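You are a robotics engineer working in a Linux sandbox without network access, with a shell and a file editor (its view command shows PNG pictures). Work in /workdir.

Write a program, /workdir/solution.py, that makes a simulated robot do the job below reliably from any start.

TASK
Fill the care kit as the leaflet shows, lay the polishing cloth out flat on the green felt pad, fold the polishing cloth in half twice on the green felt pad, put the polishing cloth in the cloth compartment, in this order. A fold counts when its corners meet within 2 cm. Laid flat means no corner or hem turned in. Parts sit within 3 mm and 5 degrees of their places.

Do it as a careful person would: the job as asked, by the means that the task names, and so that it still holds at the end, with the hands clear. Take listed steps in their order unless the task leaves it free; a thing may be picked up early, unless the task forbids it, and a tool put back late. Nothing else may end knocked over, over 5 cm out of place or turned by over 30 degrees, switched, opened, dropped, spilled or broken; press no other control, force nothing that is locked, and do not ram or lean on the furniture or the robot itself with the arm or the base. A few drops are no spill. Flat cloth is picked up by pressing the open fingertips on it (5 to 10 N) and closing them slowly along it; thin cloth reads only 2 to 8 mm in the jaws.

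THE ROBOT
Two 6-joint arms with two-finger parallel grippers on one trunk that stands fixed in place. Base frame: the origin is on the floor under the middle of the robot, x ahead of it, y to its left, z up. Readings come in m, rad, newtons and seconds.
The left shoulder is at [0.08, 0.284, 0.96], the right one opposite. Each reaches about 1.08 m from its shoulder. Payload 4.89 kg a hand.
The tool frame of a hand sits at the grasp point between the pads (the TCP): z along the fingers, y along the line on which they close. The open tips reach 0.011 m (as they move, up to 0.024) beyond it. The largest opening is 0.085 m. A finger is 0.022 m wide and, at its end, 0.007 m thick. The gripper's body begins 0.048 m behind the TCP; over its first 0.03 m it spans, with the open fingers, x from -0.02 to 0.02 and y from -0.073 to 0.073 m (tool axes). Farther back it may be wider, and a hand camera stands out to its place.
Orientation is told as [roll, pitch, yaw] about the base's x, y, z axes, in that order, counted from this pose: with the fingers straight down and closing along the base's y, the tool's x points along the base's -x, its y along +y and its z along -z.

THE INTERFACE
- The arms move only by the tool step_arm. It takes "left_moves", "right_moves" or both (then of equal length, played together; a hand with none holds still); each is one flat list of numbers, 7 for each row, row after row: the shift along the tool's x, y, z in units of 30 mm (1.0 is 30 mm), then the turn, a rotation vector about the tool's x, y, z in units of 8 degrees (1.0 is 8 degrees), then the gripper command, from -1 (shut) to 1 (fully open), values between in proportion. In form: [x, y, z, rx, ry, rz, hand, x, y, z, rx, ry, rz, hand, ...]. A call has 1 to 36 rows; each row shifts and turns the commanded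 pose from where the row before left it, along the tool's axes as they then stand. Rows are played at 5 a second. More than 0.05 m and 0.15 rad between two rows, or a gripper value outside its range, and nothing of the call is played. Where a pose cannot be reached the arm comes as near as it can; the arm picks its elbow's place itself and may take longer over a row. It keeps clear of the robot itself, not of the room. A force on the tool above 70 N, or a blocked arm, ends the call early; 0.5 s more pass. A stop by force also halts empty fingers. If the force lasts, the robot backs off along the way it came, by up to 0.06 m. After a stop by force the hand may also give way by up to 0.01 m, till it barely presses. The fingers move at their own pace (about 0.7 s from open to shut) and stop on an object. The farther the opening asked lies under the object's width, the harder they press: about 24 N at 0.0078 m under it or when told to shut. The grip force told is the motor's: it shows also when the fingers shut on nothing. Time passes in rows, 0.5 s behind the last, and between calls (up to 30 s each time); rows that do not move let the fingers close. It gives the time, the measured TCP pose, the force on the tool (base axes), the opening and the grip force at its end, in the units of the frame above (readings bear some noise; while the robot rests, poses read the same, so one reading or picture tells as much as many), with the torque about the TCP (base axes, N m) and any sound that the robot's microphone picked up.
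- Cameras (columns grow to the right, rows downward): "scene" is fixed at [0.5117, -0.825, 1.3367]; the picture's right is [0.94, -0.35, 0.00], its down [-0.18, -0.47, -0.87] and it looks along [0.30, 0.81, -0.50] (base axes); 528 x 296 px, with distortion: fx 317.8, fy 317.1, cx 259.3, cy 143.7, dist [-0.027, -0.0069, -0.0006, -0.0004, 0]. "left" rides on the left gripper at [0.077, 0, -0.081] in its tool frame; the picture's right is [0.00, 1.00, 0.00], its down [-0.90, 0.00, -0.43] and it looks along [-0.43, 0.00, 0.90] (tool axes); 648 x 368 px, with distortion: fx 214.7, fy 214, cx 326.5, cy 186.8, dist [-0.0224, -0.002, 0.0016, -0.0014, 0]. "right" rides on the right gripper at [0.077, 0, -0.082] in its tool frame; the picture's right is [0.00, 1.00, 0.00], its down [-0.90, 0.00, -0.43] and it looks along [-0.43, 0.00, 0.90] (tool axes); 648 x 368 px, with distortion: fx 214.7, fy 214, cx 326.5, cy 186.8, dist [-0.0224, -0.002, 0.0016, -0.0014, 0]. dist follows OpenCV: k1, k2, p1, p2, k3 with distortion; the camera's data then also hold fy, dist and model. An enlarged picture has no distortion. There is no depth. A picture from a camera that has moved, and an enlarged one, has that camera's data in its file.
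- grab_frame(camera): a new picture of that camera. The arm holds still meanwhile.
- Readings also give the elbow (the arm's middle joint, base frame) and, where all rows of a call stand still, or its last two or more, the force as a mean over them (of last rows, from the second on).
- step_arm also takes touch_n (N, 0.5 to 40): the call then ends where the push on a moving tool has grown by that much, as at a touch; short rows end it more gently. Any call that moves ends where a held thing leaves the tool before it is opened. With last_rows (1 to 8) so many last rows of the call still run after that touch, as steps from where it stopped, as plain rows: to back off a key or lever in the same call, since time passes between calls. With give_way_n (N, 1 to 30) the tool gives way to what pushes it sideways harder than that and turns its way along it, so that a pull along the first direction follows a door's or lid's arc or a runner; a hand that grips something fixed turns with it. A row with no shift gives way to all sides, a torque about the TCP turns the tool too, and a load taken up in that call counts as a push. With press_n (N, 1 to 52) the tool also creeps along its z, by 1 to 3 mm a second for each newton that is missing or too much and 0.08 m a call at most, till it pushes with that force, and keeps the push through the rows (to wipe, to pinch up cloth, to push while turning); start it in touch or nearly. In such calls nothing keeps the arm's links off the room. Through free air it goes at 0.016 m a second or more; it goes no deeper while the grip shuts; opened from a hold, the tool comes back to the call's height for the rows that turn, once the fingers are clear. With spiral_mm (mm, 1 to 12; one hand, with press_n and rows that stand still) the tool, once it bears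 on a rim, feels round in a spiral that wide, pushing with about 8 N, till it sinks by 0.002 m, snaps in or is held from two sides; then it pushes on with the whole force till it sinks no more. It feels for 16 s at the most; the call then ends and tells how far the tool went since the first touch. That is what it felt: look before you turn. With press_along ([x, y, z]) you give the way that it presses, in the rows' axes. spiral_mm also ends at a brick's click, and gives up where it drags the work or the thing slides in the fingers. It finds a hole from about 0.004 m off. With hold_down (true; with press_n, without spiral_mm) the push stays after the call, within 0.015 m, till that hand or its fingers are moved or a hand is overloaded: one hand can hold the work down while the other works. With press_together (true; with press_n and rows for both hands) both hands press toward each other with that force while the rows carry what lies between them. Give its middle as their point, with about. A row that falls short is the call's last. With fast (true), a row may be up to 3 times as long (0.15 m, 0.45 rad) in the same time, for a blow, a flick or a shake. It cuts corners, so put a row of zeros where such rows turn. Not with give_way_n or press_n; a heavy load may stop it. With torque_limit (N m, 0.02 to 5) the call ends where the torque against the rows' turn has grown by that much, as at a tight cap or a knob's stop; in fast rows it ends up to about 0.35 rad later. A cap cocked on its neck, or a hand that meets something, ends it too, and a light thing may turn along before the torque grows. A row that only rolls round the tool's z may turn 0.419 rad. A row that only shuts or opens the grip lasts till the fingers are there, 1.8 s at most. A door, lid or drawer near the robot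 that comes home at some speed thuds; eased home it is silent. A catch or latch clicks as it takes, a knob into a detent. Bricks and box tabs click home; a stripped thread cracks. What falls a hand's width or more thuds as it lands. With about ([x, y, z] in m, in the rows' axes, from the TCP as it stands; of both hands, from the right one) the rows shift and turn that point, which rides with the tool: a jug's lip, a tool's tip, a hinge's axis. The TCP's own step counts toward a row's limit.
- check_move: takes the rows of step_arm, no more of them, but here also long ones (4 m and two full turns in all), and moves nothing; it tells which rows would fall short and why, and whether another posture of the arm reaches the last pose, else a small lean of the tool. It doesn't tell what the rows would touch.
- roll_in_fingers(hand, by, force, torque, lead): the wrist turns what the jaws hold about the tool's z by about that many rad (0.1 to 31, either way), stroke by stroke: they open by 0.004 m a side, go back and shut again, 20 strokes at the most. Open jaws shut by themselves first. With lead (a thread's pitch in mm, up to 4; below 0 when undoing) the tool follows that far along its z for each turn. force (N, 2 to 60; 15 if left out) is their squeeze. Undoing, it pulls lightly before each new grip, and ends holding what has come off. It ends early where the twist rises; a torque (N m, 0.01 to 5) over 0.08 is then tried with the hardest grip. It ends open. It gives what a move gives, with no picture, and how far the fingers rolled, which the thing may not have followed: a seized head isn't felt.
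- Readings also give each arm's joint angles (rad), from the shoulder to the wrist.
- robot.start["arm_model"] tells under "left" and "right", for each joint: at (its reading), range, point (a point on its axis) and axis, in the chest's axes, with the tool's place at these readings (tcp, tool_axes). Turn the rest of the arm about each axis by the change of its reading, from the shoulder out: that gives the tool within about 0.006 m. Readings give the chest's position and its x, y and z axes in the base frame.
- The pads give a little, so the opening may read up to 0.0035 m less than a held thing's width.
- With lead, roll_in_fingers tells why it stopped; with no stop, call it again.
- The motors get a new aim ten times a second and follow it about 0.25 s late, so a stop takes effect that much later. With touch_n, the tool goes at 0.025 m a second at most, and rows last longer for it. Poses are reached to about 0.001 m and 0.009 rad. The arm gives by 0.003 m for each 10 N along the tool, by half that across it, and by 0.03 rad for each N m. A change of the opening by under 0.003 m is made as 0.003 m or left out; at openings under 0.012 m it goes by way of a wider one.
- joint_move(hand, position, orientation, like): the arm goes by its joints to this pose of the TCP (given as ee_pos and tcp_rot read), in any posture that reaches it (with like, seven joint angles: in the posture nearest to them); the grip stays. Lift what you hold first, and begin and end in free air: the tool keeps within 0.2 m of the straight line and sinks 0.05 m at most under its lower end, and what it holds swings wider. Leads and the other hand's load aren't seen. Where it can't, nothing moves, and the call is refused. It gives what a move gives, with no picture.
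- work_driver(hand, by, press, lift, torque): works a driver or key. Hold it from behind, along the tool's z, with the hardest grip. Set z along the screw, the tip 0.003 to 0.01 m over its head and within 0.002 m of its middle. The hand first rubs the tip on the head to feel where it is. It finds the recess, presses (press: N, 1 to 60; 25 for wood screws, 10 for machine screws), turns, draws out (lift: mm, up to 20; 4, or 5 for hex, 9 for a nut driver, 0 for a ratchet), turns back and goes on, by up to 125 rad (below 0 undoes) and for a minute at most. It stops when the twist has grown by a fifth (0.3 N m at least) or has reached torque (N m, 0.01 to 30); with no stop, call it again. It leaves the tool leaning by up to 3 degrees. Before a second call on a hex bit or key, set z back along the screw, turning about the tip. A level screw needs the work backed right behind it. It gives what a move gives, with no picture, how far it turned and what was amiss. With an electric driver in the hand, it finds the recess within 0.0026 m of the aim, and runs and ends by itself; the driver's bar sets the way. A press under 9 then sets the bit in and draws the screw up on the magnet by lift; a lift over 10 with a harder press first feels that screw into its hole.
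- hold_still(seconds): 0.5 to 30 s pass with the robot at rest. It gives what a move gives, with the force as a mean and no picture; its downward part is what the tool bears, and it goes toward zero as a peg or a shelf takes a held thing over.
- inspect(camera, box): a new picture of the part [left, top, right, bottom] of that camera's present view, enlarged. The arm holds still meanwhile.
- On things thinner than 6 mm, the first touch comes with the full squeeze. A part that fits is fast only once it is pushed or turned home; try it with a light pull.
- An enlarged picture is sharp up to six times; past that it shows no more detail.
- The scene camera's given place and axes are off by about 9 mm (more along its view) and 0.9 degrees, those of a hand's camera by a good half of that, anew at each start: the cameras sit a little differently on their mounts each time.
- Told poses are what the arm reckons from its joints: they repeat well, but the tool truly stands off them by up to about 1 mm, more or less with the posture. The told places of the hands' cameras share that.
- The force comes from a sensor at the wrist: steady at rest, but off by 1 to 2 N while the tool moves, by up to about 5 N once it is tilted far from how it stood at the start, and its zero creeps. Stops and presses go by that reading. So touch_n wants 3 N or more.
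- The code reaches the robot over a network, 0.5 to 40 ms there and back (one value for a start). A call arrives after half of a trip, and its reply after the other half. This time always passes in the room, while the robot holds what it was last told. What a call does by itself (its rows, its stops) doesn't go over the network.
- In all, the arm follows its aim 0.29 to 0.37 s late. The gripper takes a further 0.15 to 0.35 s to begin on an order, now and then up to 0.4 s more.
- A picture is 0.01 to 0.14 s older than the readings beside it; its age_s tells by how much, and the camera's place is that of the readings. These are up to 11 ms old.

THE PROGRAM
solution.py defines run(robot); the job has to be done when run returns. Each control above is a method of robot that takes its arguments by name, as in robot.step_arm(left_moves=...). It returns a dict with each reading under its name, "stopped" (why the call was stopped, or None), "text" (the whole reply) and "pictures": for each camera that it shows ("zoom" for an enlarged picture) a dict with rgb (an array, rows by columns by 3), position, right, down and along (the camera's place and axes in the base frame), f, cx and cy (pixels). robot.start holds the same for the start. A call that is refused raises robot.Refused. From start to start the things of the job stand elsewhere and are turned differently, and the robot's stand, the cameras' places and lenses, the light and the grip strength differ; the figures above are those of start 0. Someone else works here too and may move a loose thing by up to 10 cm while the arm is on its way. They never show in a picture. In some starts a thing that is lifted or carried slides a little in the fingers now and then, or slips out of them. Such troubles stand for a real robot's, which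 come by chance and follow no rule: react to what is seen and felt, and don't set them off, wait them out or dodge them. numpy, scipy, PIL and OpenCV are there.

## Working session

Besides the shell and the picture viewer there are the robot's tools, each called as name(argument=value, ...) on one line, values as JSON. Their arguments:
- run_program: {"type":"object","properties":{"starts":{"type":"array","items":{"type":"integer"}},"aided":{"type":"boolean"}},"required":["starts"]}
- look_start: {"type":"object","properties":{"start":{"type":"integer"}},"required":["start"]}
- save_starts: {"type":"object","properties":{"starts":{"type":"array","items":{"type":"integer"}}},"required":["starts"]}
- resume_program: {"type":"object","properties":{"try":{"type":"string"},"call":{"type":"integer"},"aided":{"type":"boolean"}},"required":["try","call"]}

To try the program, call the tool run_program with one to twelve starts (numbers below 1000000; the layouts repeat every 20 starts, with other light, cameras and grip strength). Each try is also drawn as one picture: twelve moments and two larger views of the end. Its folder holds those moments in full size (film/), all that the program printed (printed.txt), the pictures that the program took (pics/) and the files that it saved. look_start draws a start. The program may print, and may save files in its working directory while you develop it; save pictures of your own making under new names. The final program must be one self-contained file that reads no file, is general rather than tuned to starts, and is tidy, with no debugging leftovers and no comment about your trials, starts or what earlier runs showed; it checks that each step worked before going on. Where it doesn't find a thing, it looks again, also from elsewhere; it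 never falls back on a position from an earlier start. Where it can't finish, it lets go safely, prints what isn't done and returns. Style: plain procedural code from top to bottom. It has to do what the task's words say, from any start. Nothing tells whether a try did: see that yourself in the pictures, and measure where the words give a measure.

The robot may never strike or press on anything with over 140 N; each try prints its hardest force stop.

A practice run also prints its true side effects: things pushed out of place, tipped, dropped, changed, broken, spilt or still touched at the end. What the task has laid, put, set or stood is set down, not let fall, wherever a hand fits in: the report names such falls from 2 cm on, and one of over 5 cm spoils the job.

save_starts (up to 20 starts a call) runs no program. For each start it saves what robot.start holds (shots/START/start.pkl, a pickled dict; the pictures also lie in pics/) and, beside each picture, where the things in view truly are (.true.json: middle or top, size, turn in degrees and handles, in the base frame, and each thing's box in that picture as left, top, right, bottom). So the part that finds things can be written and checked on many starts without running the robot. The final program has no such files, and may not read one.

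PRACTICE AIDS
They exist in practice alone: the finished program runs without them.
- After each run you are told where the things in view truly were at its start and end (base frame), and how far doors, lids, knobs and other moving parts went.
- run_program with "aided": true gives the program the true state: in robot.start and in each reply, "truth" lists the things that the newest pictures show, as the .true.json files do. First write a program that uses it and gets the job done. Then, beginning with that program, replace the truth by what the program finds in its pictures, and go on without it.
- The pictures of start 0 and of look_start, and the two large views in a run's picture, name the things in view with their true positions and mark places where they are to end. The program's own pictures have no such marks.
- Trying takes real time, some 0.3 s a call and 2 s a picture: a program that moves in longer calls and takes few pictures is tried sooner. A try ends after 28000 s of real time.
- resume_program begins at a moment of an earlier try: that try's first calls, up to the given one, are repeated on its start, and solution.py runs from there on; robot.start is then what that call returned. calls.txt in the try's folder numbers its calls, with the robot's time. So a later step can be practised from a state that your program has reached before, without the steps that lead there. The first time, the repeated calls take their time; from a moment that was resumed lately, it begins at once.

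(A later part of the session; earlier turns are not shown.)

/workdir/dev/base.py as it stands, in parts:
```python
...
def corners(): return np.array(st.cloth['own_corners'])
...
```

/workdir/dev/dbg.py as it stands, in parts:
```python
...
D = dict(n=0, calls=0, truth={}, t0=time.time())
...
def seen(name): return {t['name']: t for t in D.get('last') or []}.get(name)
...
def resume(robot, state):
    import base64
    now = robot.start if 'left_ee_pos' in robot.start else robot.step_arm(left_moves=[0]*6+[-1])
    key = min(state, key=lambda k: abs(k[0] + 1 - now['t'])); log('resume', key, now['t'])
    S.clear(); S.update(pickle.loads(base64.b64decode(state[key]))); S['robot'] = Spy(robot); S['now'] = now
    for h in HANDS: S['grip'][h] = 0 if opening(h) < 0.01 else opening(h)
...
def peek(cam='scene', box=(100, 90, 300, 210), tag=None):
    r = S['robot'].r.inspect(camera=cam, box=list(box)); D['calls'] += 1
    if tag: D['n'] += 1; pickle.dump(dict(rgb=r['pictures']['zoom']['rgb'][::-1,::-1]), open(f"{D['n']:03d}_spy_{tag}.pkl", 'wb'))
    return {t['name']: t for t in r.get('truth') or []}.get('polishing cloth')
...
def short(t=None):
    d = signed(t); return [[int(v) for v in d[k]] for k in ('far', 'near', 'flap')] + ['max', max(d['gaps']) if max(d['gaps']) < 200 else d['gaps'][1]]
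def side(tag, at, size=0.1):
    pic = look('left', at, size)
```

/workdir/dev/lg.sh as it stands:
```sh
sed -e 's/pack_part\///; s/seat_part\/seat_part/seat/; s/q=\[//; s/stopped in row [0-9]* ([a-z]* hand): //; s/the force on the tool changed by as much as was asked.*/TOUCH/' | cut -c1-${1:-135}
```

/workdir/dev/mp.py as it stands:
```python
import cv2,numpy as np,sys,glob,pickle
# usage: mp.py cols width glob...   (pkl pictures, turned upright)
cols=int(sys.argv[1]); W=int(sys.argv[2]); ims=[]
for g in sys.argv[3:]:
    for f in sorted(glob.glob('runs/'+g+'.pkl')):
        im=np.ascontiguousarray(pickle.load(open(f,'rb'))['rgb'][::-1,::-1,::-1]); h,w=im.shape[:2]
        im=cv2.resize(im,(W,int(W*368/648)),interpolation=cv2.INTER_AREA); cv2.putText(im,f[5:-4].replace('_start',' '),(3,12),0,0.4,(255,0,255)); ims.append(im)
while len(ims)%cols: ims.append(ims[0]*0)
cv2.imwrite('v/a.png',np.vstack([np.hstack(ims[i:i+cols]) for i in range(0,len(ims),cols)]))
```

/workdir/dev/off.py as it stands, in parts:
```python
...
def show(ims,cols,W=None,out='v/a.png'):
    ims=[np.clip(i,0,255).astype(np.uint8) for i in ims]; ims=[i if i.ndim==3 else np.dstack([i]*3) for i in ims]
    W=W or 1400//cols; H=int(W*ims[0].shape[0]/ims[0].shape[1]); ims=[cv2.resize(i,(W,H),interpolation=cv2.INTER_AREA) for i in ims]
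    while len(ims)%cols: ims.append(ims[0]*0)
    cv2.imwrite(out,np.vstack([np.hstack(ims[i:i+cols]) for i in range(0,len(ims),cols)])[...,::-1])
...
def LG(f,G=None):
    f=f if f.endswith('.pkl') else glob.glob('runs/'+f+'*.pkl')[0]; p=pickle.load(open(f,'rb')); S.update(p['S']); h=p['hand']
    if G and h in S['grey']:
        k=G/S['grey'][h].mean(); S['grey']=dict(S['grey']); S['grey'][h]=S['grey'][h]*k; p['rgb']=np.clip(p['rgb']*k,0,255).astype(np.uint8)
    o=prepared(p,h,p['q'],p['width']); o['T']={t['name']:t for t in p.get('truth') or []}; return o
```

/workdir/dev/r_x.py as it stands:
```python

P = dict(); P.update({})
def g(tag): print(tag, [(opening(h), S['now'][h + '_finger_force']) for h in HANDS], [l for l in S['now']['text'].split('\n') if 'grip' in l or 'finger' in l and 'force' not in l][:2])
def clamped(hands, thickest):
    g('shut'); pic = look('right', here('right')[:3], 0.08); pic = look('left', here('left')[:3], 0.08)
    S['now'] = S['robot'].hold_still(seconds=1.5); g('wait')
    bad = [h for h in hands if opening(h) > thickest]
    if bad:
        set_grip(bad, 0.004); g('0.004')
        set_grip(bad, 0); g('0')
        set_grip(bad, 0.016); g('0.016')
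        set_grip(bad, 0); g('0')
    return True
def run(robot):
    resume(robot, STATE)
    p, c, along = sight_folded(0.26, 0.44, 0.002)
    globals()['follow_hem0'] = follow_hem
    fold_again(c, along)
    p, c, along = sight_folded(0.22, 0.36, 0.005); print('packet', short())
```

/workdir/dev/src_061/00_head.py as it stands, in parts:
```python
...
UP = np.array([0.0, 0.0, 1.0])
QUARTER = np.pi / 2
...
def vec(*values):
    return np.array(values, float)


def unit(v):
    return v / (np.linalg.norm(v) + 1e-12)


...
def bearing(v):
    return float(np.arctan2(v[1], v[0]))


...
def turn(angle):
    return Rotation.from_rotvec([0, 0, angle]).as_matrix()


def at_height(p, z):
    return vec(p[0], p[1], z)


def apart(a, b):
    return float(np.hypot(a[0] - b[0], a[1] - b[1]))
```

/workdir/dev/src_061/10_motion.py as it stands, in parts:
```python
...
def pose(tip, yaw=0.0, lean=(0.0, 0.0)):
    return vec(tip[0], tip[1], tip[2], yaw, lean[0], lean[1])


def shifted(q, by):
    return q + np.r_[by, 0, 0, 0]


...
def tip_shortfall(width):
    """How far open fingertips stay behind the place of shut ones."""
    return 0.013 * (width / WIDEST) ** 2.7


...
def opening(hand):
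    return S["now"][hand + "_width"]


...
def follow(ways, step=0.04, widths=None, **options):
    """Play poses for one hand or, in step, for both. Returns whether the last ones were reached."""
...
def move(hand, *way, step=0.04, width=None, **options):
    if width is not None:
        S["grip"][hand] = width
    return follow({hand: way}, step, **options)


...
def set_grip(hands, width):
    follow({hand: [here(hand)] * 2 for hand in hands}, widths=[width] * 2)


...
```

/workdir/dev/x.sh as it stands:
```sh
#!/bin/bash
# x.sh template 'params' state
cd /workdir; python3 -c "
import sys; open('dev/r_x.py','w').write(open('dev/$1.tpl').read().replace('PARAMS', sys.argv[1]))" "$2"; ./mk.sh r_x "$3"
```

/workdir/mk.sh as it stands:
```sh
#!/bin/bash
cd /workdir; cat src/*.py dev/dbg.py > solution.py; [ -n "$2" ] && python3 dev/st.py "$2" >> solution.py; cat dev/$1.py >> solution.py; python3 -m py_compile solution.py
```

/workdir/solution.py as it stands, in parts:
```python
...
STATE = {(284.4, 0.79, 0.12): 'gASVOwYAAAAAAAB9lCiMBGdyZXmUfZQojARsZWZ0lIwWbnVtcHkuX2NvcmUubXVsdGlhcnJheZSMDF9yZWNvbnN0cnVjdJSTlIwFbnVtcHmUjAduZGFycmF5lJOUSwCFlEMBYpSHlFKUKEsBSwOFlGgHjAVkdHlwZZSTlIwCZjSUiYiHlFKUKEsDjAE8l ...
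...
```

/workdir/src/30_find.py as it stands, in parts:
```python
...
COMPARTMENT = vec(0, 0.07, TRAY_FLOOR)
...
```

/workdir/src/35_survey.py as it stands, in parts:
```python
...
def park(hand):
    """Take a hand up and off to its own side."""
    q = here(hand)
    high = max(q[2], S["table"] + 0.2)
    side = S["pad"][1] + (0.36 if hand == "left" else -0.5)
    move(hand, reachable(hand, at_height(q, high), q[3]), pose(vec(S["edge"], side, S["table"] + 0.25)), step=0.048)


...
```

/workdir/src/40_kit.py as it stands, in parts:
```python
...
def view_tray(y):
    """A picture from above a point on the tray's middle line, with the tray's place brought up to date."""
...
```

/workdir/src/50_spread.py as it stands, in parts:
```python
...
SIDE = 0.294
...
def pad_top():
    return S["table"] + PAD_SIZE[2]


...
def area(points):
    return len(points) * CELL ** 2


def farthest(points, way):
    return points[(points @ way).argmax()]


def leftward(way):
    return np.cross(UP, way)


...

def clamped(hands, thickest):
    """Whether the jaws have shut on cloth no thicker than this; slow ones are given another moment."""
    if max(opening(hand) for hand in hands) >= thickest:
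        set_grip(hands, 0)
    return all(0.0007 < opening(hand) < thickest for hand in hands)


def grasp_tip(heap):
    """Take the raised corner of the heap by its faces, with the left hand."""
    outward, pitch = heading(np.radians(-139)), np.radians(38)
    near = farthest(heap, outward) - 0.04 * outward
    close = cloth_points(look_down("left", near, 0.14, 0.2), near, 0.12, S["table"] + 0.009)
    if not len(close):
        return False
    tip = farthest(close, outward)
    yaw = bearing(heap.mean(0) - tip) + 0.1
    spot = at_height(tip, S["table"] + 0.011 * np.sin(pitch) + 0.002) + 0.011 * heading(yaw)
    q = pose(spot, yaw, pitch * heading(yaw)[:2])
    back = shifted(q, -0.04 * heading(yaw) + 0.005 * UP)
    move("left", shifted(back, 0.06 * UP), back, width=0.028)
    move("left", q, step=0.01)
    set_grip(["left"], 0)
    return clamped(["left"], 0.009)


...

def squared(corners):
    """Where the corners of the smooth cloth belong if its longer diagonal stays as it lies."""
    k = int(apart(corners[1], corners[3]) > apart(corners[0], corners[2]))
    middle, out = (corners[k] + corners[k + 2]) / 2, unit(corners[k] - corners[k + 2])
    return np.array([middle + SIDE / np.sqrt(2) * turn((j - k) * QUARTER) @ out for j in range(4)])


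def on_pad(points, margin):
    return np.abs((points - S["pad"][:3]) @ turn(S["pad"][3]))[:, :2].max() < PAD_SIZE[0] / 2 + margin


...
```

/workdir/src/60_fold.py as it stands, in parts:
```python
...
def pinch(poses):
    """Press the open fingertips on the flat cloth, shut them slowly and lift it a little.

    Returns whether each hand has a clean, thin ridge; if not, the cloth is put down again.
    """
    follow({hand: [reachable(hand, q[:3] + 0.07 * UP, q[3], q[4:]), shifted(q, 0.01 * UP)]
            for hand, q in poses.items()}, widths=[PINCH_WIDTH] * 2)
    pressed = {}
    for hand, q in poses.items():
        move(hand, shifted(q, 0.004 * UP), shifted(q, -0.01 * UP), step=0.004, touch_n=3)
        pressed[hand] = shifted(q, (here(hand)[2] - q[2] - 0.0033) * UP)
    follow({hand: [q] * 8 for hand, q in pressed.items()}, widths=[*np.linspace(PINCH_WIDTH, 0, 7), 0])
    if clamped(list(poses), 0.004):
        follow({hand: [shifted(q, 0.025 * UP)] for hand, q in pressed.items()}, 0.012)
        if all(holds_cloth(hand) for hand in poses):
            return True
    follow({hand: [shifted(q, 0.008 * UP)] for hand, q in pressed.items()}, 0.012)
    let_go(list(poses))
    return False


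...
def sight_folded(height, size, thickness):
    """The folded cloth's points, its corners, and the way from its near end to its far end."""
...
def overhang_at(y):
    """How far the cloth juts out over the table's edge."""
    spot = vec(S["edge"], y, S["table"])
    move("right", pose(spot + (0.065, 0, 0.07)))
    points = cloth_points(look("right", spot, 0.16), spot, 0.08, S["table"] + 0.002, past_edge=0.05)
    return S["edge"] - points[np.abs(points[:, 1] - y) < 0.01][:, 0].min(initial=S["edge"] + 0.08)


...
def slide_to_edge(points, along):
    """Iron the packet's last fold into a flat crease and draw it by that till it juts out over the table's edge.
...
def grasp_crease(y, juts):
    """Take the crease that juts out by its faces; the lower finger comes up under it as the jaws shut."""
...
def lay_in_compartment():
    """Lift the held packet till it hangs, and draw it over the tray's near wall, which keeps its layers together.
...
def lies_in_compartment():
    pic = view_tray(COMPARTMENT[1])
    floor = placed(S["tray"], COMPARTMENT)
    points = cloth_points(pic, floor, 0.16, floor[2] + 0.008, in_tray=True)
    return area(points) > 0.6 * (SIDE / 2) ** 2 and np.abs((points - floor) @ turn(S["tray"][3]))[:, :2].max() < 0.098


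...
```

View /workdir/v/a.png

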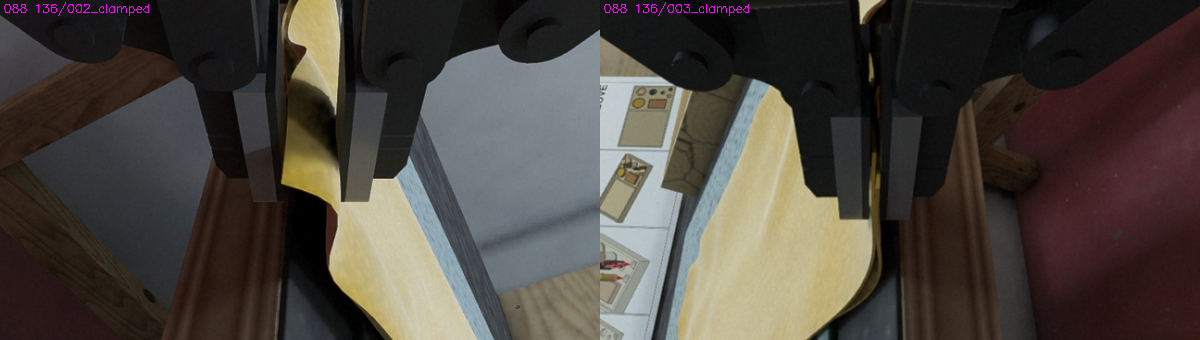

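```bash
cd /workdir && sed -n '/STATE flat/,$p' runs/085_start128/log.txt | grep -v "park\|watch_pad" | dev/lg.sh 150 | cut -c1-150 | head -75
```

```text
STATE flat 149
   = flat True draws 1 strokes 4 ((0.752, 0.98), [291, 292, 292, 294, 410, 417])
#150 t=262.9 pinch_middles/pinch l 0.9894, 0.1512, 0.7565, -0.086, 0.2421, -0.0209] F=[-1.0, 0.3, 0.0] w=0.0327  
#150 t=262.9 pinch_middles/pinch r 0.726, 0.1718, 0.754, -0.077, 0.1007, -0.0078] F=[0.8, 0.3, 0.4] w=0.0327  
#151 t=264.4 pinch_middles/pinch l 0.9895, 0.1526, 0.7469, -0.086, 0.2401, -0.0207] F=[-1.3, -0.4, 1.1] w=0.0327 TOUCH
#152 t=265.9 pinch_middles/pinch r 0.7269, 0.1715, 0.7461, -0.077, 0.0987, -0.0076] F=[0.3, 0.3, 0.4] w=0.0327 TOUCH
#153 t=274.5 pinch_middles/pinch l 0.9893, 0.151, 0.7475, -0.0882, 0.2439, -0.0235] F=[0.9, -2.8, 6.3] w=0.0059  
#153 t=274.5 pinch_middles/pinch r 0.727, 0.172, 0.7472, -0.0799, 0.1078, -0.0066] F=[2.2, 0.9, 6.3] w=0.002  
#154 t=275.5 clamped/set_grip l 0.9893, 0.151, 0.7475, -0.0882, 0.2439, -0.0235] F=[0.9, -2.8, 6.2] w=0.0059  
#154 t=275.5 clamped/set_grip r 0.727, 0.172, 0.7472, -0.0799, 0.1078, -0.0066] F=[2.3, 1.0, 6.5] w=0.002  
#155 t=277.0 pinch_middles/pinch l 0.9887, 0.1533, 0.748, -0.077, 0.2353, -0.0182] F=[-1.0, -0.7, 0.9] w=0.002  
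#155 t=277.0 pinch_middles/pinch r 0.7261, 0.1717, 0.7472, -0.0802, 0.0953, -0.0127] F=[0.5, 0.4, 2.0] w=0.002  
#156 t=278.6 let_go/set_grip l 0.9887, 0.1533, 0.7481, -0.077, 0.2353, -0.0182] F=[-0.8, -0.6, 0.3] w=0.03  
#156 t=278.6 let_go/set_grip r 0.7259, 0.1717, 0.7467, -0.0802, 0.0953, -0.0127] F=[0.3, 0.8, 0.7] w=0.03  
#157 t=280.1 pinch/let_go l 0.9852, 0.1534, 0.8415, -0.0768, 0.2335, -0.016] F=[-0.4, -1.0, -0.3] w=0.03  
#157 t=280.1 pinch/let_go r 0.7251, 0.1717, 0.8412, -0.0802, 0.0953, -0.0127] F=[0.7, 0.4, -1.1] w=0.03  
   = pinch False [0.03, 0.03]
#159 t=283.9 smoothed_corners/look_down l 0.8455, 0.1651, 1.0387, 0.002, 0.002, 0.002] F=[-0.3, -0.6, -0.1] w=0.0  
#160 PIC 032_look_down left
   cloth ([[1.01, 0.284, 0.744], [0.985, 0.019, 0.746], [0.696, 0.036, 0.744], [0.717, 0.308, 0.745]], 0.762, 0.92) [266, 273, 290, 294, 394, 400]
   corners [[1.008, 0.285], [0.718, 0.308], [0.7, 0.039], [0.988, 0.023]] blunt 0.013 area 0.923
#161 t=286.7 smoothed_corners/stroke l 0.9842, 0.2666, 0.7578, 0.0001, 0.159, -0.0238] F=[-0.9, -0.3, 1.1] w=0.0  
#162 t=288.3 smoothed_corners/stroke l 0.9846, 0.2664, 0.7467, 0.0001, 0.159, -0.0238] F=[-0.4, -0.2, 1.1] w=0.0 TOUCH
#163 t=289.8 smoothed_corners/stroke l 0.9933, 0.2732, 0.7466, -0.0, 0.157, -0.0258] F=[-2.4, -2.1, 4.7] w=0.0  
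#164 t=291.2 smoothed_corners/stroke l 0.9953, 0.2755, 0.8432, -0.0009, 0.196, -0.0298] F=[-0.2, -0.5, -0.5] w=0.0  
#165 t=293.8 smoothed_corners/stroke l 0.7389, 0.286, 0.7576, -0.002, 0.0, 0.0] F=[-0.6, -0.6, 0.5] w=0.0  
#166 t=295.5 smoothed_corners/stroke l 0.7389, 0.2855, 0.7452, -0.002, 0.002, -0.0] F=[-0.4, -0.2, 1.2] w=0.0 TOUCH
#167 t=297.1 smoothed_corners/stroke l 0.7466, 0.3032, 0.7451, -0.002, 0.002, -0.003] F=[-1.3, -2.8, 4.8] w=0.0  
#168 t=298.6 smoothed_corners/stroke l 0.7446, 0.3044, 0.8416, -0.002, 0.002, -0.0] F=[-0.1, -0.4, -0.1] w=0.0  
#169 t=300.0 smoothed_corners/stroke l 0.7454, 0.3652, 1.0204, 0.009, -0.002, 0.002] F=[-1.1, -0.5, 0.0] w=0.0  
#170 t=302.4 smoothed_corners/stroke r 0.7234, 0.0571, 0.758, 0.0, -0.004, 0.0] F=[0.6, 0.5, -0.1] w=0.0  
#171 t=304.0 smoothed_corners/stroke r 0.7233, 0.0576, 0.7461, 0.0, -0.002, 0.0] F=[0.4, -0.1, 0.3] w=0.0 TOUCH
#172 t=305.5 smoothed_corners/stroke r 0.7146, 0.0509, 0.746, 0.0, 0.003, 0.004] F=[1.6, 2.0, 3.6] w=0.0  
#173 t=306.9 smoothed_corners/stroke r 0.712, 0.0484, 0.8426, 0.0, 0.0, -0.005] F=[0.0, -0.2, -0.3] w=0.0  
#175 t=312.0 smoothed_corners/stroke l 0.9677, 0.0446, 0.758, -0.0002, 0.2958, -0.1253] F=[-0.7, -0.3, 0.5] w=0.0  
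#176 t=313.5 smoothed_corners/stroke l 0.9676, 0.0441, 0.7476, 0.0027, 0.2933, -0.1333] F=[-1.1, -0.8, 1.0] w=0.0 TOUCH
#177 t=315.4 smoothed_corners/stroke l 0.963, 0.0187, 0.7474, 0.001, 0.292, -0.1318] F=[-1.4, 1.2, 2.6] w=0.0  
#178 t=316.8 smoothed_corners/stroke l 0.9629, 0.0184, 0.8442, 0.0015, 0.3244, -0.1442] F=[-1.1, -0.1, 1.0] w=0.0  
#179 t=318.6 smoothed_corners/look_down l 0.8451, 0.1665, 1.0395, 0.002, 0.009, -0.007] F=[-0.3, -0.7, 0.1] w=0.0  
#180 PIC 033_look_down left
   cloth ([[1.027, 0.267, 0.744], [0.966, -0.019, 0.746], [0.679, 0.038, 0.744], [0.737, 0.323, 0.744]], 0.751, 1.0) [291, 292, 293, 295, 412, 417]
   corners [[1.027, 0.27], [0.738, 0.324], [0.683, 0.041], [0.969, -0.017]] blunt 0.014 area 1.005
STATE flat 180
   = flat True draws 1 strokes 8 ((0.751, 1.0), [291, 292, 293, 295, 412, 417])
#181 t=321.4 pinch_middles/pinch l 0.9862, 0.1323, 0.7542, -0.2054, 0.2262, -0.0421] F=[-0.5, 0.0, 0.6] w=0.0327  
#181 t=321.4 pinch_middles/pinch r 0.7271, 0.1806, 0.7541, -0.1921, 0.1007, -0.0216] F=[0.8, 0.2, 0.3] w=0.0327  
#182 t=323.0 pinch_middles/pinch l 0.9894, 0.1308, 0.7469, -0.1978, 0.2406, -0.0462] F=[-1.2, -0.9, 2.5] w=0.0333 TOUCH
#183 t=324.4 pinch_middles/pinch r 0.7276, 0.1801, 0.7466, -0.1921, 0.1007, -0.0216] F=[0.5, 0.1, 0.9] w=0.0327 TOUCH
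#184 t=333.7 pinch_middles/pinch l 0.9894, 0.1309, 0.7479, -0.1978, 0.2406, -0.0462] F=[0.4, -1.3, 6.2] w=0.0053  
#184 t=333.7 pinch_middles/pinch r 0.7281, 0.1803, 0.7471, -0.19, 0.0943, -0.0181] F=[0.7, -0.9, 6.5] w=0.002  
#185 t=334.7 clamped/set_grip l 0.9894, 0.1309, 0.7479, -0.1978, 0.2406, -0.0462] F=[0.5, -1.3, 6.1] w=0.0053  
#185 t=334.7 clamped/set_grip r 0.7281, 0.1803, 0.7471, -0.19, 0.0943, -0.0181] F=[0.7, -1.0, 6.4] w=0.002  
#186 t=335.6 pinch_middles/pinch l 0.9888, 0.131, 0.7486, -0.1966, 0.2315, -0.0511] F=[-0.1, -0.2, 1.9] w=0.0043  
#186 t=335.6 pinch_middles/pinch r 0.7273, 0.1793, 0.7476, -0.192, 0.0923, -0.0179] F=[1.3, 0.6, 0.3] w=0.002  
#187 t=337.2 let_go/set_grip l 0.9889, 0.1311, 0.7474, -0.1966, 0.2305, -0.0509] F=[-0.7, 0.1, 0.3] w=0.0304  
#187 t=337.2 let_go/set_grip r 0.7274, 0.1793, 0.7475, -0.1916, 0.1044, -0.0132] F=[1.1, 0.3, 0.0] w=0.03  
#188 t=338.6 pinch/let_go l 0.9852, 0.1317, 0.8421, -0.1966, 0.2315, -0.0511] F=[-0.2, -0.5, -0.5] w=0.0304  
#188 t=338.6 pinch/let_go r 0.7267, 0.1798, 0.842, -0.1916, 0.1044, -0.0132] F=[0.9, 0.3, -1.3] w=0.03  
   = pinch False [0.0304, 0.03]
#190 t=343.4 smoothed_corners/look_down l 0.8458, 0.165, 1.0395, -0.002, 0.002, 0.002] F=[-0.7, 0.6, 0.0] w=0.0  
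#191 PIC 034_look_down left
   cloth ([[1.025, 0.255, 0.744], [0.969, -0.004, 0.746], [0.683, 0.049, 0.744], [0.736, 0.311, 0.744]], 0.761, 0.91) [265, 267, 291, 294, 392, 399]
   corners [[1.024, 0.258], [0.737, 0.311], [0.686, 0.052], [0.97, -0.001]] blunt 0.014 area 0.914
#192 t=346.2 smoothed_corners/stroke l 0.9973, 0.2422, 0.7571, -0.0022, 0.209, -0.0399] F=[-1.1, -0.9, 0.6] w=0.0  
#193 t=347.7 smoothed_corners/stroke l 0.9988, 0.242, 0.7474, -0.0008, 0.216, -0.0435] F=[-0.6, -1.0, 1.7] w=0.0 TOUCH
#194 t=349.0 smoothed_corners/stroke l 1.0081, 0.2478, 0.7473, -0.0008, 0.216, -0.0435] F=[-2.2, -1.0, 3.8] w=0.0  
#195 t=350.6 smoothed_corners/stroke l 1.0088, 0.2479, 0.8446, -0.0028, 0.258, -0.0369] F=[-0.7, -0.1, 0.1] w=0.0  
#196 t=354.1 smoothed_corners/stroke l 0.7555, 0.2858, 0.758, 0.003, 0.0, -0.007] F=[-0.4, -1.1, -0.2] w=0.0  
#197 t=355.8 smoothed_corners/stroke l 0.7556, 0.2857, 0.7452, 0.004, -0.0, 0.002] F=[-1.4, -0.6, 2.0] w=0.0 TOUCH
#198 t=357.6 smoothed_corners/stroke l 0.7661, 0.3087, 0.7451, 0.004, 0.0, 0.0] F=[-0.8, -2.9, 6.3] w=0.0  
#199 t=359.1 smoothed_corners/stroke l 0.766, 0.3104, 0.842, -0.005, 0.002, 0.002] F=[-0.9, -0.2, 0.1] w=0.0  
#200 t=361.4 smoothed_corners/stroke l 0.7451, 0.365, 1.0187, 0.004, -0.0, 0.004] F=[-0.4, -0.7, -0.5] w=0.0  
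#201 t=363.8 smoothed_corners/stroke r 0.7118, 0.0683, 0.7577, 0.002, 0.002, 0.0] F=[0.2, -0.2, 0.2] w=0.0  
#202 t=365.4 smoothed_corners/stroke r 0.7121, 0.0673, 0.746, 0.002, 0.002, 0.0] F=[-0.4, -0.5, 1.3] w=0.0 TOUCH
#203 t=366.6 smoothed_corners/stroke r 0.7023, 0.0614, 0.746, 0.002, 0.005, 0.002] F=[2.0, 1.4, 3.6] w=0.0  
```

```bash
cd /workdir && cat dev/pk.py; python3 dev/pk.py 085 'STATE packet' 0.095; python3 - <<'E'
import cv2; a=cv2.imread('/workdir/v/a.png'); print(a.shape)
E
python3 - <<'E'
import os; os.chdir('/workdir')
exec(open('dev/off.py').read())
a=cv2.imread('v/a.png')
ims=[]
for f in sorted(glob.glob('runs/085_*/*overhang_at.pkl'))[:8]:
    p=LG(f); ims.append(p['rgb'][::-1,::-1])
show(ims,4,a.shape[1]//4,'v/b.png'); b=cv2.imread('v/b.png'); cv2.imwrite('v/a.png',np.vstack([a[:,:b.shape[1]],b]))
E
```

```text
# pk.py RUN tag : crops of the picture before each 'STATE tag' in the run's starts
exec(open('dev/off.py').read()); import re
ims=[]
for d in sorted(glob.glob(f'runs/{sys.argv[1]}_start*')):
    log=open(d+'/log.txt').read(); key=sys.argv[2]
    if key not in log: continue
    tag=re.findall(r'PIC (\S+)', log[:log.index(key)])[-1]; p=LS(d[5:]+'/'+tag)
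    t=p['T'].get('polishing cloth'); c=vec(*(t['centre'] if t else S['pad'][:3])); half=float(sys.argv[3])
    im=np.clip(tv(p,c,half,c[2]+0.002,half/190),0,255).astype(np.uint8).copy()
    cv2.putText(im,d[5:]+' '+tag[:3],(4,14),0,0.5,(255,0,255),1); ims.append(im)
show(ims,4,375)
(750, 1500, 3)
```

View /workdir/v/a.png

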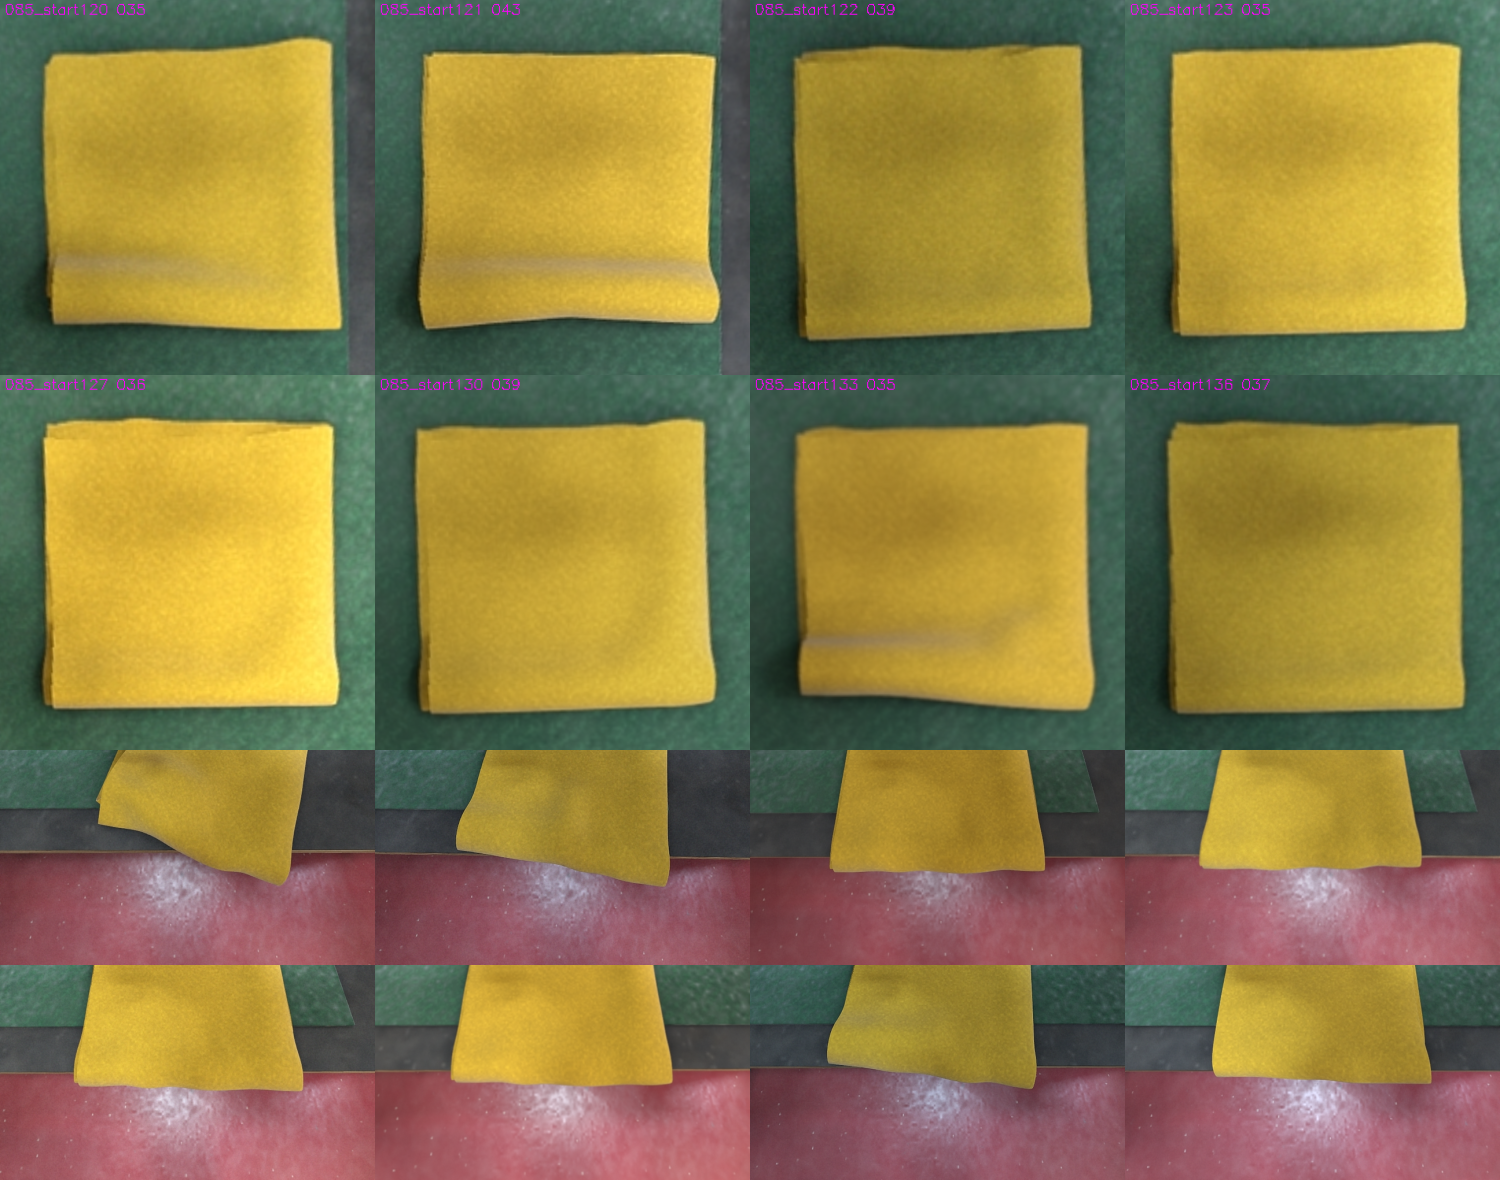

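```bash
cd /workdir && for d in runs/085_start* runs/078_start*; do grep -B3 "STATE packet" $d/log.txt | grep -o "\]\], 0\.7[0-9]*" | tail -1 | tr '\n' ' '; grep "STATE packet" $d/log.txt | tr '\n' ' ';  grep -h "= packet" $d/log.txt | cut -c12-100 | tr '\n' ' '; echo $d; done | grep STATE
python3 - <<'E'
import re
p='/workdir/src/50_spread.py'; s=open(p).read()
old=s[s.index('def clamped('):s.index('def grasp_tip')]
new='''def clamped(hands, thickest):
    """Whether the jaws have shut on cloth no thicker than this. Where a stiff fold blocks them, they shut anew."""
    for _ in range(3):
        blocked = [hand for hand in hands if opening(hand) >= thickest]
        if blocked:
            set_grip(blocked, max(opening(hand) for hand in blocked) + 0.006)
            set_grip(blocked, 0)
    return all(0.0007 < opening(hand) < thickest for hand in hands)


'''
s=s.replace(old,new)
old=s[s.index('def squared('):s.index('def on_pad')]
new='''def squared(corners):
    """Where the corners of the smooth cloth belong. A diagonal that is taut already stays as it lies."""
    half = SIDE / np.sqrt(2)
    taut = [k for k in range(4) if apart(corners[k], corners[k - 2]) > 2 * half - 0.008] or list(range(4))
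    middle = corners[taut].mean(0)
    out = unit(sum(turn(-k * QUARTER) @ (corners[k] - middle) for k in taut))
    return np.array([middle + half * turn(k * QUARTER) @ out for k in range(4)])


'''
s=s.replace(old,new)
open(p,'w').write(s)
p='/workdir/src/60_fold.py'; s=open(p).read()
old=s[s.index('    if clamped(list(poses), 0.004):'):s.index('    follow({hand: [shifted(q, 0.008 * UP)] for hand, q in pressed')]
new='''    follow({hand: [shifted(q, 0.012 * UP), shifted(q, 0.025 * UP), shifted(q, 0.025 * UP)] for hand, q in pressed.items()})
    if all(0.0007 < opening(hand) < 0.0045 for hand in poses):
        return True
'''
s=s.replace(old,new)
open(p,'w').write(s)
E
cat > dev/x10.tpl <<'E'

P = dict(h=0.011, w=0.06, ys=(0.035, -0.035), back=0.04); P.update(PARAMS)
def lower_crease(points, along):
    across = leftward(along); middle = ((points @ across).max() + (points @ across).min()) / 2
    crease = farthest(points[np.abs(points @ across - middle) < 0.001], -along)
    level = pad_top() - tip_shortfall(P['w'])
    for y in P['ys']:
        way = [pose(at_height(crease + b * along + y * across, level + h), bearing(along)) for b, h in ((P['back'], 0.04), (P['back'], P['h']), (-0.018, P['h']), (-0.018, 0.04))]
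        move('right', way[0], step=0.048, width=P['w']); move('right', *way[1:], step=0.012)
        print(y, short(), peek()['top_z'])
def run(robot):
    resume(robot, STATE)
    p, c, along = sight_folded(0.22, 0.36, 0.005); print(short(), seen('polishing cloth')['top_z'], area(p) / np.ptp(p @ along) / np.ptp(p @ leftward(along)))
    park('left'); D['last'] = None
    global short
    _short = short; short = lambda: _short(peek(box=(60, 70, 330, 230)))
    lower_crease(p, along)
    p, c, along = sight_folded(0.22, 0.36, 0.005); print(short(), seen('polishing cloth')['top_z'], area(p) / np.ptp(p @ along) / np.ptp(p @ leftward(along)))
    park('left'); view_tray(COMPARTMENT[1])
    y, juts = slide_to_edge(p, along); print('juts', juts, short())
    if grasp_crease(y, juts):
        print(opening('right')); lay_in_compartment(); print(lies_in_compartment(), short())
E
sed -i 's/^def run(robot):\n    resume/XX/' dev/x10.tpl; python3 - <<'E'
p='/workdir/dev/x10.tpl'; s=open(p).read()
s=s.replace("    global short\n    _short = short; short = lambda: _short(peek(box=(60, 70, 330, 230)))\n","").replace("def lower_crease","_short = short\ndef short(): return _short(peek(box=(60, 70, 330, 230)))\ndef lower_crease",1).replace(" D['last'] = None","")
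open(p,'w').write(s)
E
dev/x.sh x10 '{}' 085_start120/packet.state
```

```text
]], 0.767 STATE packet 176  True [0.149, 0.151] 0.937 [[-1, 1, 0], [-2, 1, -1], [2, -4, 2], 'max', 7] runs/085_start120
]], 0.768 STATE packet 199  True [0.141, 0.154] 0.942 [[2, 2, 1], [2, -1, 0], [-1, -2, 2], 'max', 5] runs/085_start121
]], 0.756 STATE packet 196  True [0.149, 0.149] 0.971 [[-2, 4, 2], [8, -2, -4], [-3, -2, 5], 'max', 11] runs/085_start122
]], 0.756 STATE packet 170  True [0.148, 0.15] 0.967 [[0, 3, 1], [2, -2, -2], [-1, 0, 2], 'max', 5] runs/085_start123
]], 0.758 STATE packet 183  True [0.148, 0.151] 0.961 [[0, 5, 0], [7, -5, -5], [-8, 1, 4], 'max', 14] runs/085_start127
]], 0.756 STATE packet 189  True [0.146, 0.151] 0.965 [[0, 5, 1], [3, 1, -1], [-4, 1, 4], 'max', 8] runs/085_start130
]], 0.77 STATE packet 208  True [0.147, 0.152] 0.941 [[-1, 4, 0], [2, 0, -1], [-4, 0, 4], 'max', 7] runs/085_start133
]], 0.757 STATE packet 187  True [0.148, 0.15] 0.978 [[0, 3, 3], [5, -2, -1], [-6, 4, 3], 'max', 12] runs/085_start136
]], 0.757 STATE packet 167  True [0.149, 0.151] 0.955 [[3, 3, 1], [7, -3, 0], [-6, 0, 2], 'max', 11] runs/078_start101
]], 0.757 STATE packet 169  True [0.146, 0.151] 0.971 [[-1, 5, 0], [4, -4, -1], [-6, 2, 2], 'max', 12] runs/078_start102
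]], 0.764 STATE packet 192  True [0.155, 0.149] 0.942 [[0, 5, 1], [2, -1, -1], [-3, 0, 2], 'max', 6] runs/078_start104
]], 0.759 STATE packet 173  True [0.152, 0.15] 0.959 [[-1, 4, 0], [19, 1, -13], [-1, -6, 8], 'max', 23] runs/078_start105
]], 0.756 STATE packet 168  True [0.145, 0.15] 0.981 [[-2, 3, 2], [2, -1, -1], [-3, 2, 2], 'max', 8] runs/078_start106
]], 0.756 STATE packet 201  True [0.148, 0.152] 0.968 [[-3, 1, 0], [5, -2, 0], [-3, -4, 3], 'max', 8] runs/078_start109
]], 0.756 STATE packet 168  True [0.151, 0.152] 0.948 [[-2, 1, 0], [2, -2, -1], [-3, -2, 2], 'max', 6] runs/078_start111
]], 0.756 STATE packet 173  True [0.149, 0.15] 0.966 [[1, 4, 1], [3, -1, -1], [-3, 2, 2], 'max', 6] runs/078_start112
```

resume_program(try="085_start120", call=176, aided=true)

```text
start 120: the program ran to its end; ended at 388 s after 38 calls; force stops 0; side effects: none; picture: runs/089_start120/film.png
truly, at the start (base frame, m): cork block middle [0.742, -0.123, 0.755], turned 178.0 degrees; wax tin middle [0.687, -0.008, 0.756], turned -85.0 degrees; wax brush middle [0.757, -0.22, 0.77], turned -63.0 degrees; oil bottle middle [0.757, -0.307, 0.786], turned -105.0 degrees; yellow wax stick middle [0.7, -0.277, 0.771], turned -88.0 degrees; red wax stick middle [0.686, -0.15, 0.771], turned 168.0 degrees; black wax stick middle [0.776, -0.425, 0.771], turned 149.0 degrees; polishing cloth middle [0.948, 0.533, 0.757], its own corners [[0.846, 0.575, 0.741], [0.845, 0.498, 0.75], [1.034, 0.529, 0.741], [0.968, 0.628, 0.742]], 30% lying open; green felt pad top [0.845, 0.215, 0.743], turned -90.0 degrees; cloth compartment top [0.912, -0.1, 0.746], turned -90.0 degrees; care kit tray middle [0.912, -0.17, 0.757], turned -90.0 degrees
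truly, at the end (base frame, m): cork block middle [0.881, -0.237, 0.761], turned 90.0 degrees; wax tin middle [0.97, -0.239, 0.762], turned -84.0 degrees; wax brush middle [0.971, -0.303, 0.776], turned -63.0 degrees; oil bottle middle [0.916, -0.303, 0.792], turned -105.0 degrees; yellow wax stick middle [0.835, -0.28, 0.777], turned -89.0 degrees; red wax stick middle [0.835, -0.319, 0.777], turned 168.0 degrees; black wax stick middle [0.868, -0.3, 0.777], turned 147.0 degrees; polishing cloth middle [0.914, -0.095, 0.749], its own corners [[0.822, -0.028, 0.747], [0.824, -0.03, 0.75], [0.879, -0.018, 0.747], [0.859, -0.027, 0.747]], 29% lying open; green felt pad top [0.845, 0.215, 0.743], turned -90.0 degrees; cloth compartment top [0.912, -0.099, 0.746], turned -90.0 degrees; care kit tray middle [0.912, -0.169, 0.757], turned -90.0 degrees; leaflet middle [1.145, -0.18, 0.873], turned -94.0 degrees
[[-1, 1, 0], [-2, 1, -1], [2, -4, 2], 'max', 7] 0.767 0.9410875261927271
0.035 [[-1, 1, 0], [-2, 1, -1], [2, -4, 2], 'max', 7] 0.767
-0.035 [[-1, 1, 1], [4, -1, -1], [-32, -3, 3], 'max', 34] 0.755
[[-1, 1, 1], [4, -1, -1], [-32, -3, 3], 'max', 34] 0.755 0.9710730315906435
juts 0.014000000000000012 [[-1, 1, 1], [6, -4, 0], [-32, -2, 2], 'max', 36]
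0.0032
True [[-2, 2, -3], [-20, -9, 0], [46, 6, -2], 'max', 58]
```

```bash
cd /workdir && cat > dev/x11.tpl <<'E'

P = dict(w=0.06, ys=(0.035, -0.035), way=((0.0, 0.03), (0.003, 0.014), (0.013, 0.008), (0.015, 0.005), (0.015, 0.04))); P.update(PARAMS)
_short = short
def short(): return _short(peek(box=(60, 70, 330, 230)))
def sideview(c):
    move('left', pose(vec(c[1][0] + 0.0, c[1][1] + 0.075, 0.77), -1.57, (0, -0.75))); side('a', c[1] + (0.025, 0, 0.005), 0.07); park('left')
def iron(points, along):
    across = leftward(along); middle = ((points @ across).max() + (points @ across).min()) / 2
    crease = farthest(points[np.abs(points @ across - middle) < 0.001], -along)
    level = pad_top() - tip_shortfall(P['w'])
    for y in P['ys']:
        way = [pose(at_height(crease + b * along + y * across, level + h), bearing(along)) for b, h in P['way']]
        move('right', way[0], step=0.048, width=P['w']); move('right', *way[1:-1], step=0.004); move('right', way[-1])
        print(y, short(), peek()['top_z'])
def run(robot):
    resume(robot, STATE)
    p, c, along = sight_folded(0.22, 0.36, 0.005); print(short(), seen('polishing cloth')['top_z'], area(p) / np.ptp(p @ along) / np.ptp(p @ leftward(along)))
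    sideview(c)
    iron(p, along)
    p, c, along = sight_folded(0.22, 0.36, 0.005); print(short(), seen('polishing cloth')['top_z'], area(p) / np.ptp(p @ along) / np.ptp(p @ leftward(along)))
    sideview(c); view_tray(COMPARTMENT[1])
    y, juts = slide_to_edge(p, along); print('juts', juts, short())
    if grasp_crease(y, juts):
        print(opening('right')); lay_in_compartment(); print(lies_in_compartment(), short())
E
dev/x.sh x11 '{}' 085_start120/packet.state
```

```text
(no output)
```

resume_program(try="085_start120", call=176, aided=true)

```text
start 120: the program ran to its end; ended at 404 s after 44 calls; force stops 0; side effects: none; picture: runs/090_start120/film.png
truly, at the start (base frame, m): cork block middle [0.742, -0.123, 0.755], turned 178.0 degrees; wax tin middle [0.687, -0.008, 0.756], turned -85.0 degrees; wax brush middle [0.757, -0.22, 0.77], turned -63.0 degrees; oil bottle middle [0.757, -0.307, 0.786], turned -105.0 degrees; yellow wax stick middle [0.7, -0.277, 0.771], turned -88.0 degrees; red wax stick middle [0.686, -0.15, 0.771], turned 168.0 degrees; black wax stick middle [0.776, -0.425, 0.771], turned 149.0 degrees; polishing cloth middle [0.948, 0.533, 0.757], its own corners [[0.846, 0.575, 0.741], [0.845, 0.498, 0.75], [1.034, 0.529, 0.741], [0.968, 0.628, 0.742]], 30% lying open; green felt pad top [0.845, 0.215, 0.743], turned -90.0 degrees; cloth compartment top [0.912, -0.1, 0.746], turned -90.0 degrees; care kit tray middle [0.912, -0.17, 0.757], turned -90.0 degrees
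truly, at the end (base frame, m): cork block middle [0.881, -0.237, 0.761], turned 90.0 degrees; wax tin middle [0.97, -0.239, 0.762], turned -84.0 degrees; wax brush middle [0.971, -0.303, 0.776], turned -63.0 degrees; oil bottle middle [0.916, -0.303, 0.792], turned -105.0 degrees; yellow wax stick middle [0.835, -0.28, 0.777], turned -89.0 degrees; red wax stick middle [0.835, -0.319, 0.777], turned 168.0 degrees; black wax stick middle [0.868, -0.3, 0.777], turned 147.0 degrees; polishing cloth middle [0.919, -0.097, 0.75], its own corners [[0.851, -0.025, 0.747], [0.852, -0.026, 0.751], [0.853, -0.027, 0.747], [0.824, -0.058, 0.747]], 28% lying open; green felt pad top [0.845, 0.215, 0.743], turned -90.0 degrees; cloth compartment top [0.912, -0.099, 0.746], turned -90.0 degrees; care kit tray middle [0.912, -0.169, 0.757], turned -90.0 degrees; leaflet middle [1.145, -0.18, 0.873], turned -94.0 degrees
[[-1, 1, 0], [-2, 1, -1], [2, -4, 2], 'max', 7] 0.767 0.9419572667307551
0.035 [[-1, 1, 0], [-2, 0, -1], [4, -2, 2], 'max', 7] 0.768
-0.035 [[-1, 0, 0], [2, 0, -2], [0, -2, 4], 'max', 6] 0.774
[[-1, 0, 0], [2, 0, -2], [0, -2, 4], 'max', 6] 0.774 0.9146168872078903
juts 0.017000000000000015 [[1, 1, 1], [-3, 0, -1], [2, -2, 2], 'max', 5]
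0.0024
True [[-1, 1, -4], [-29, -31, 0], [-13, -17, -2], 'max', 43]
```

```bash
cd /workdir && d=$(ls -d runs/09*_start120 | tail -1 | cut -c6-); python3 dev/mp.py 3 520 "$d/*side*" "$d/*look_down*" "$d/*overhang*"
```

```text
(no output)
```

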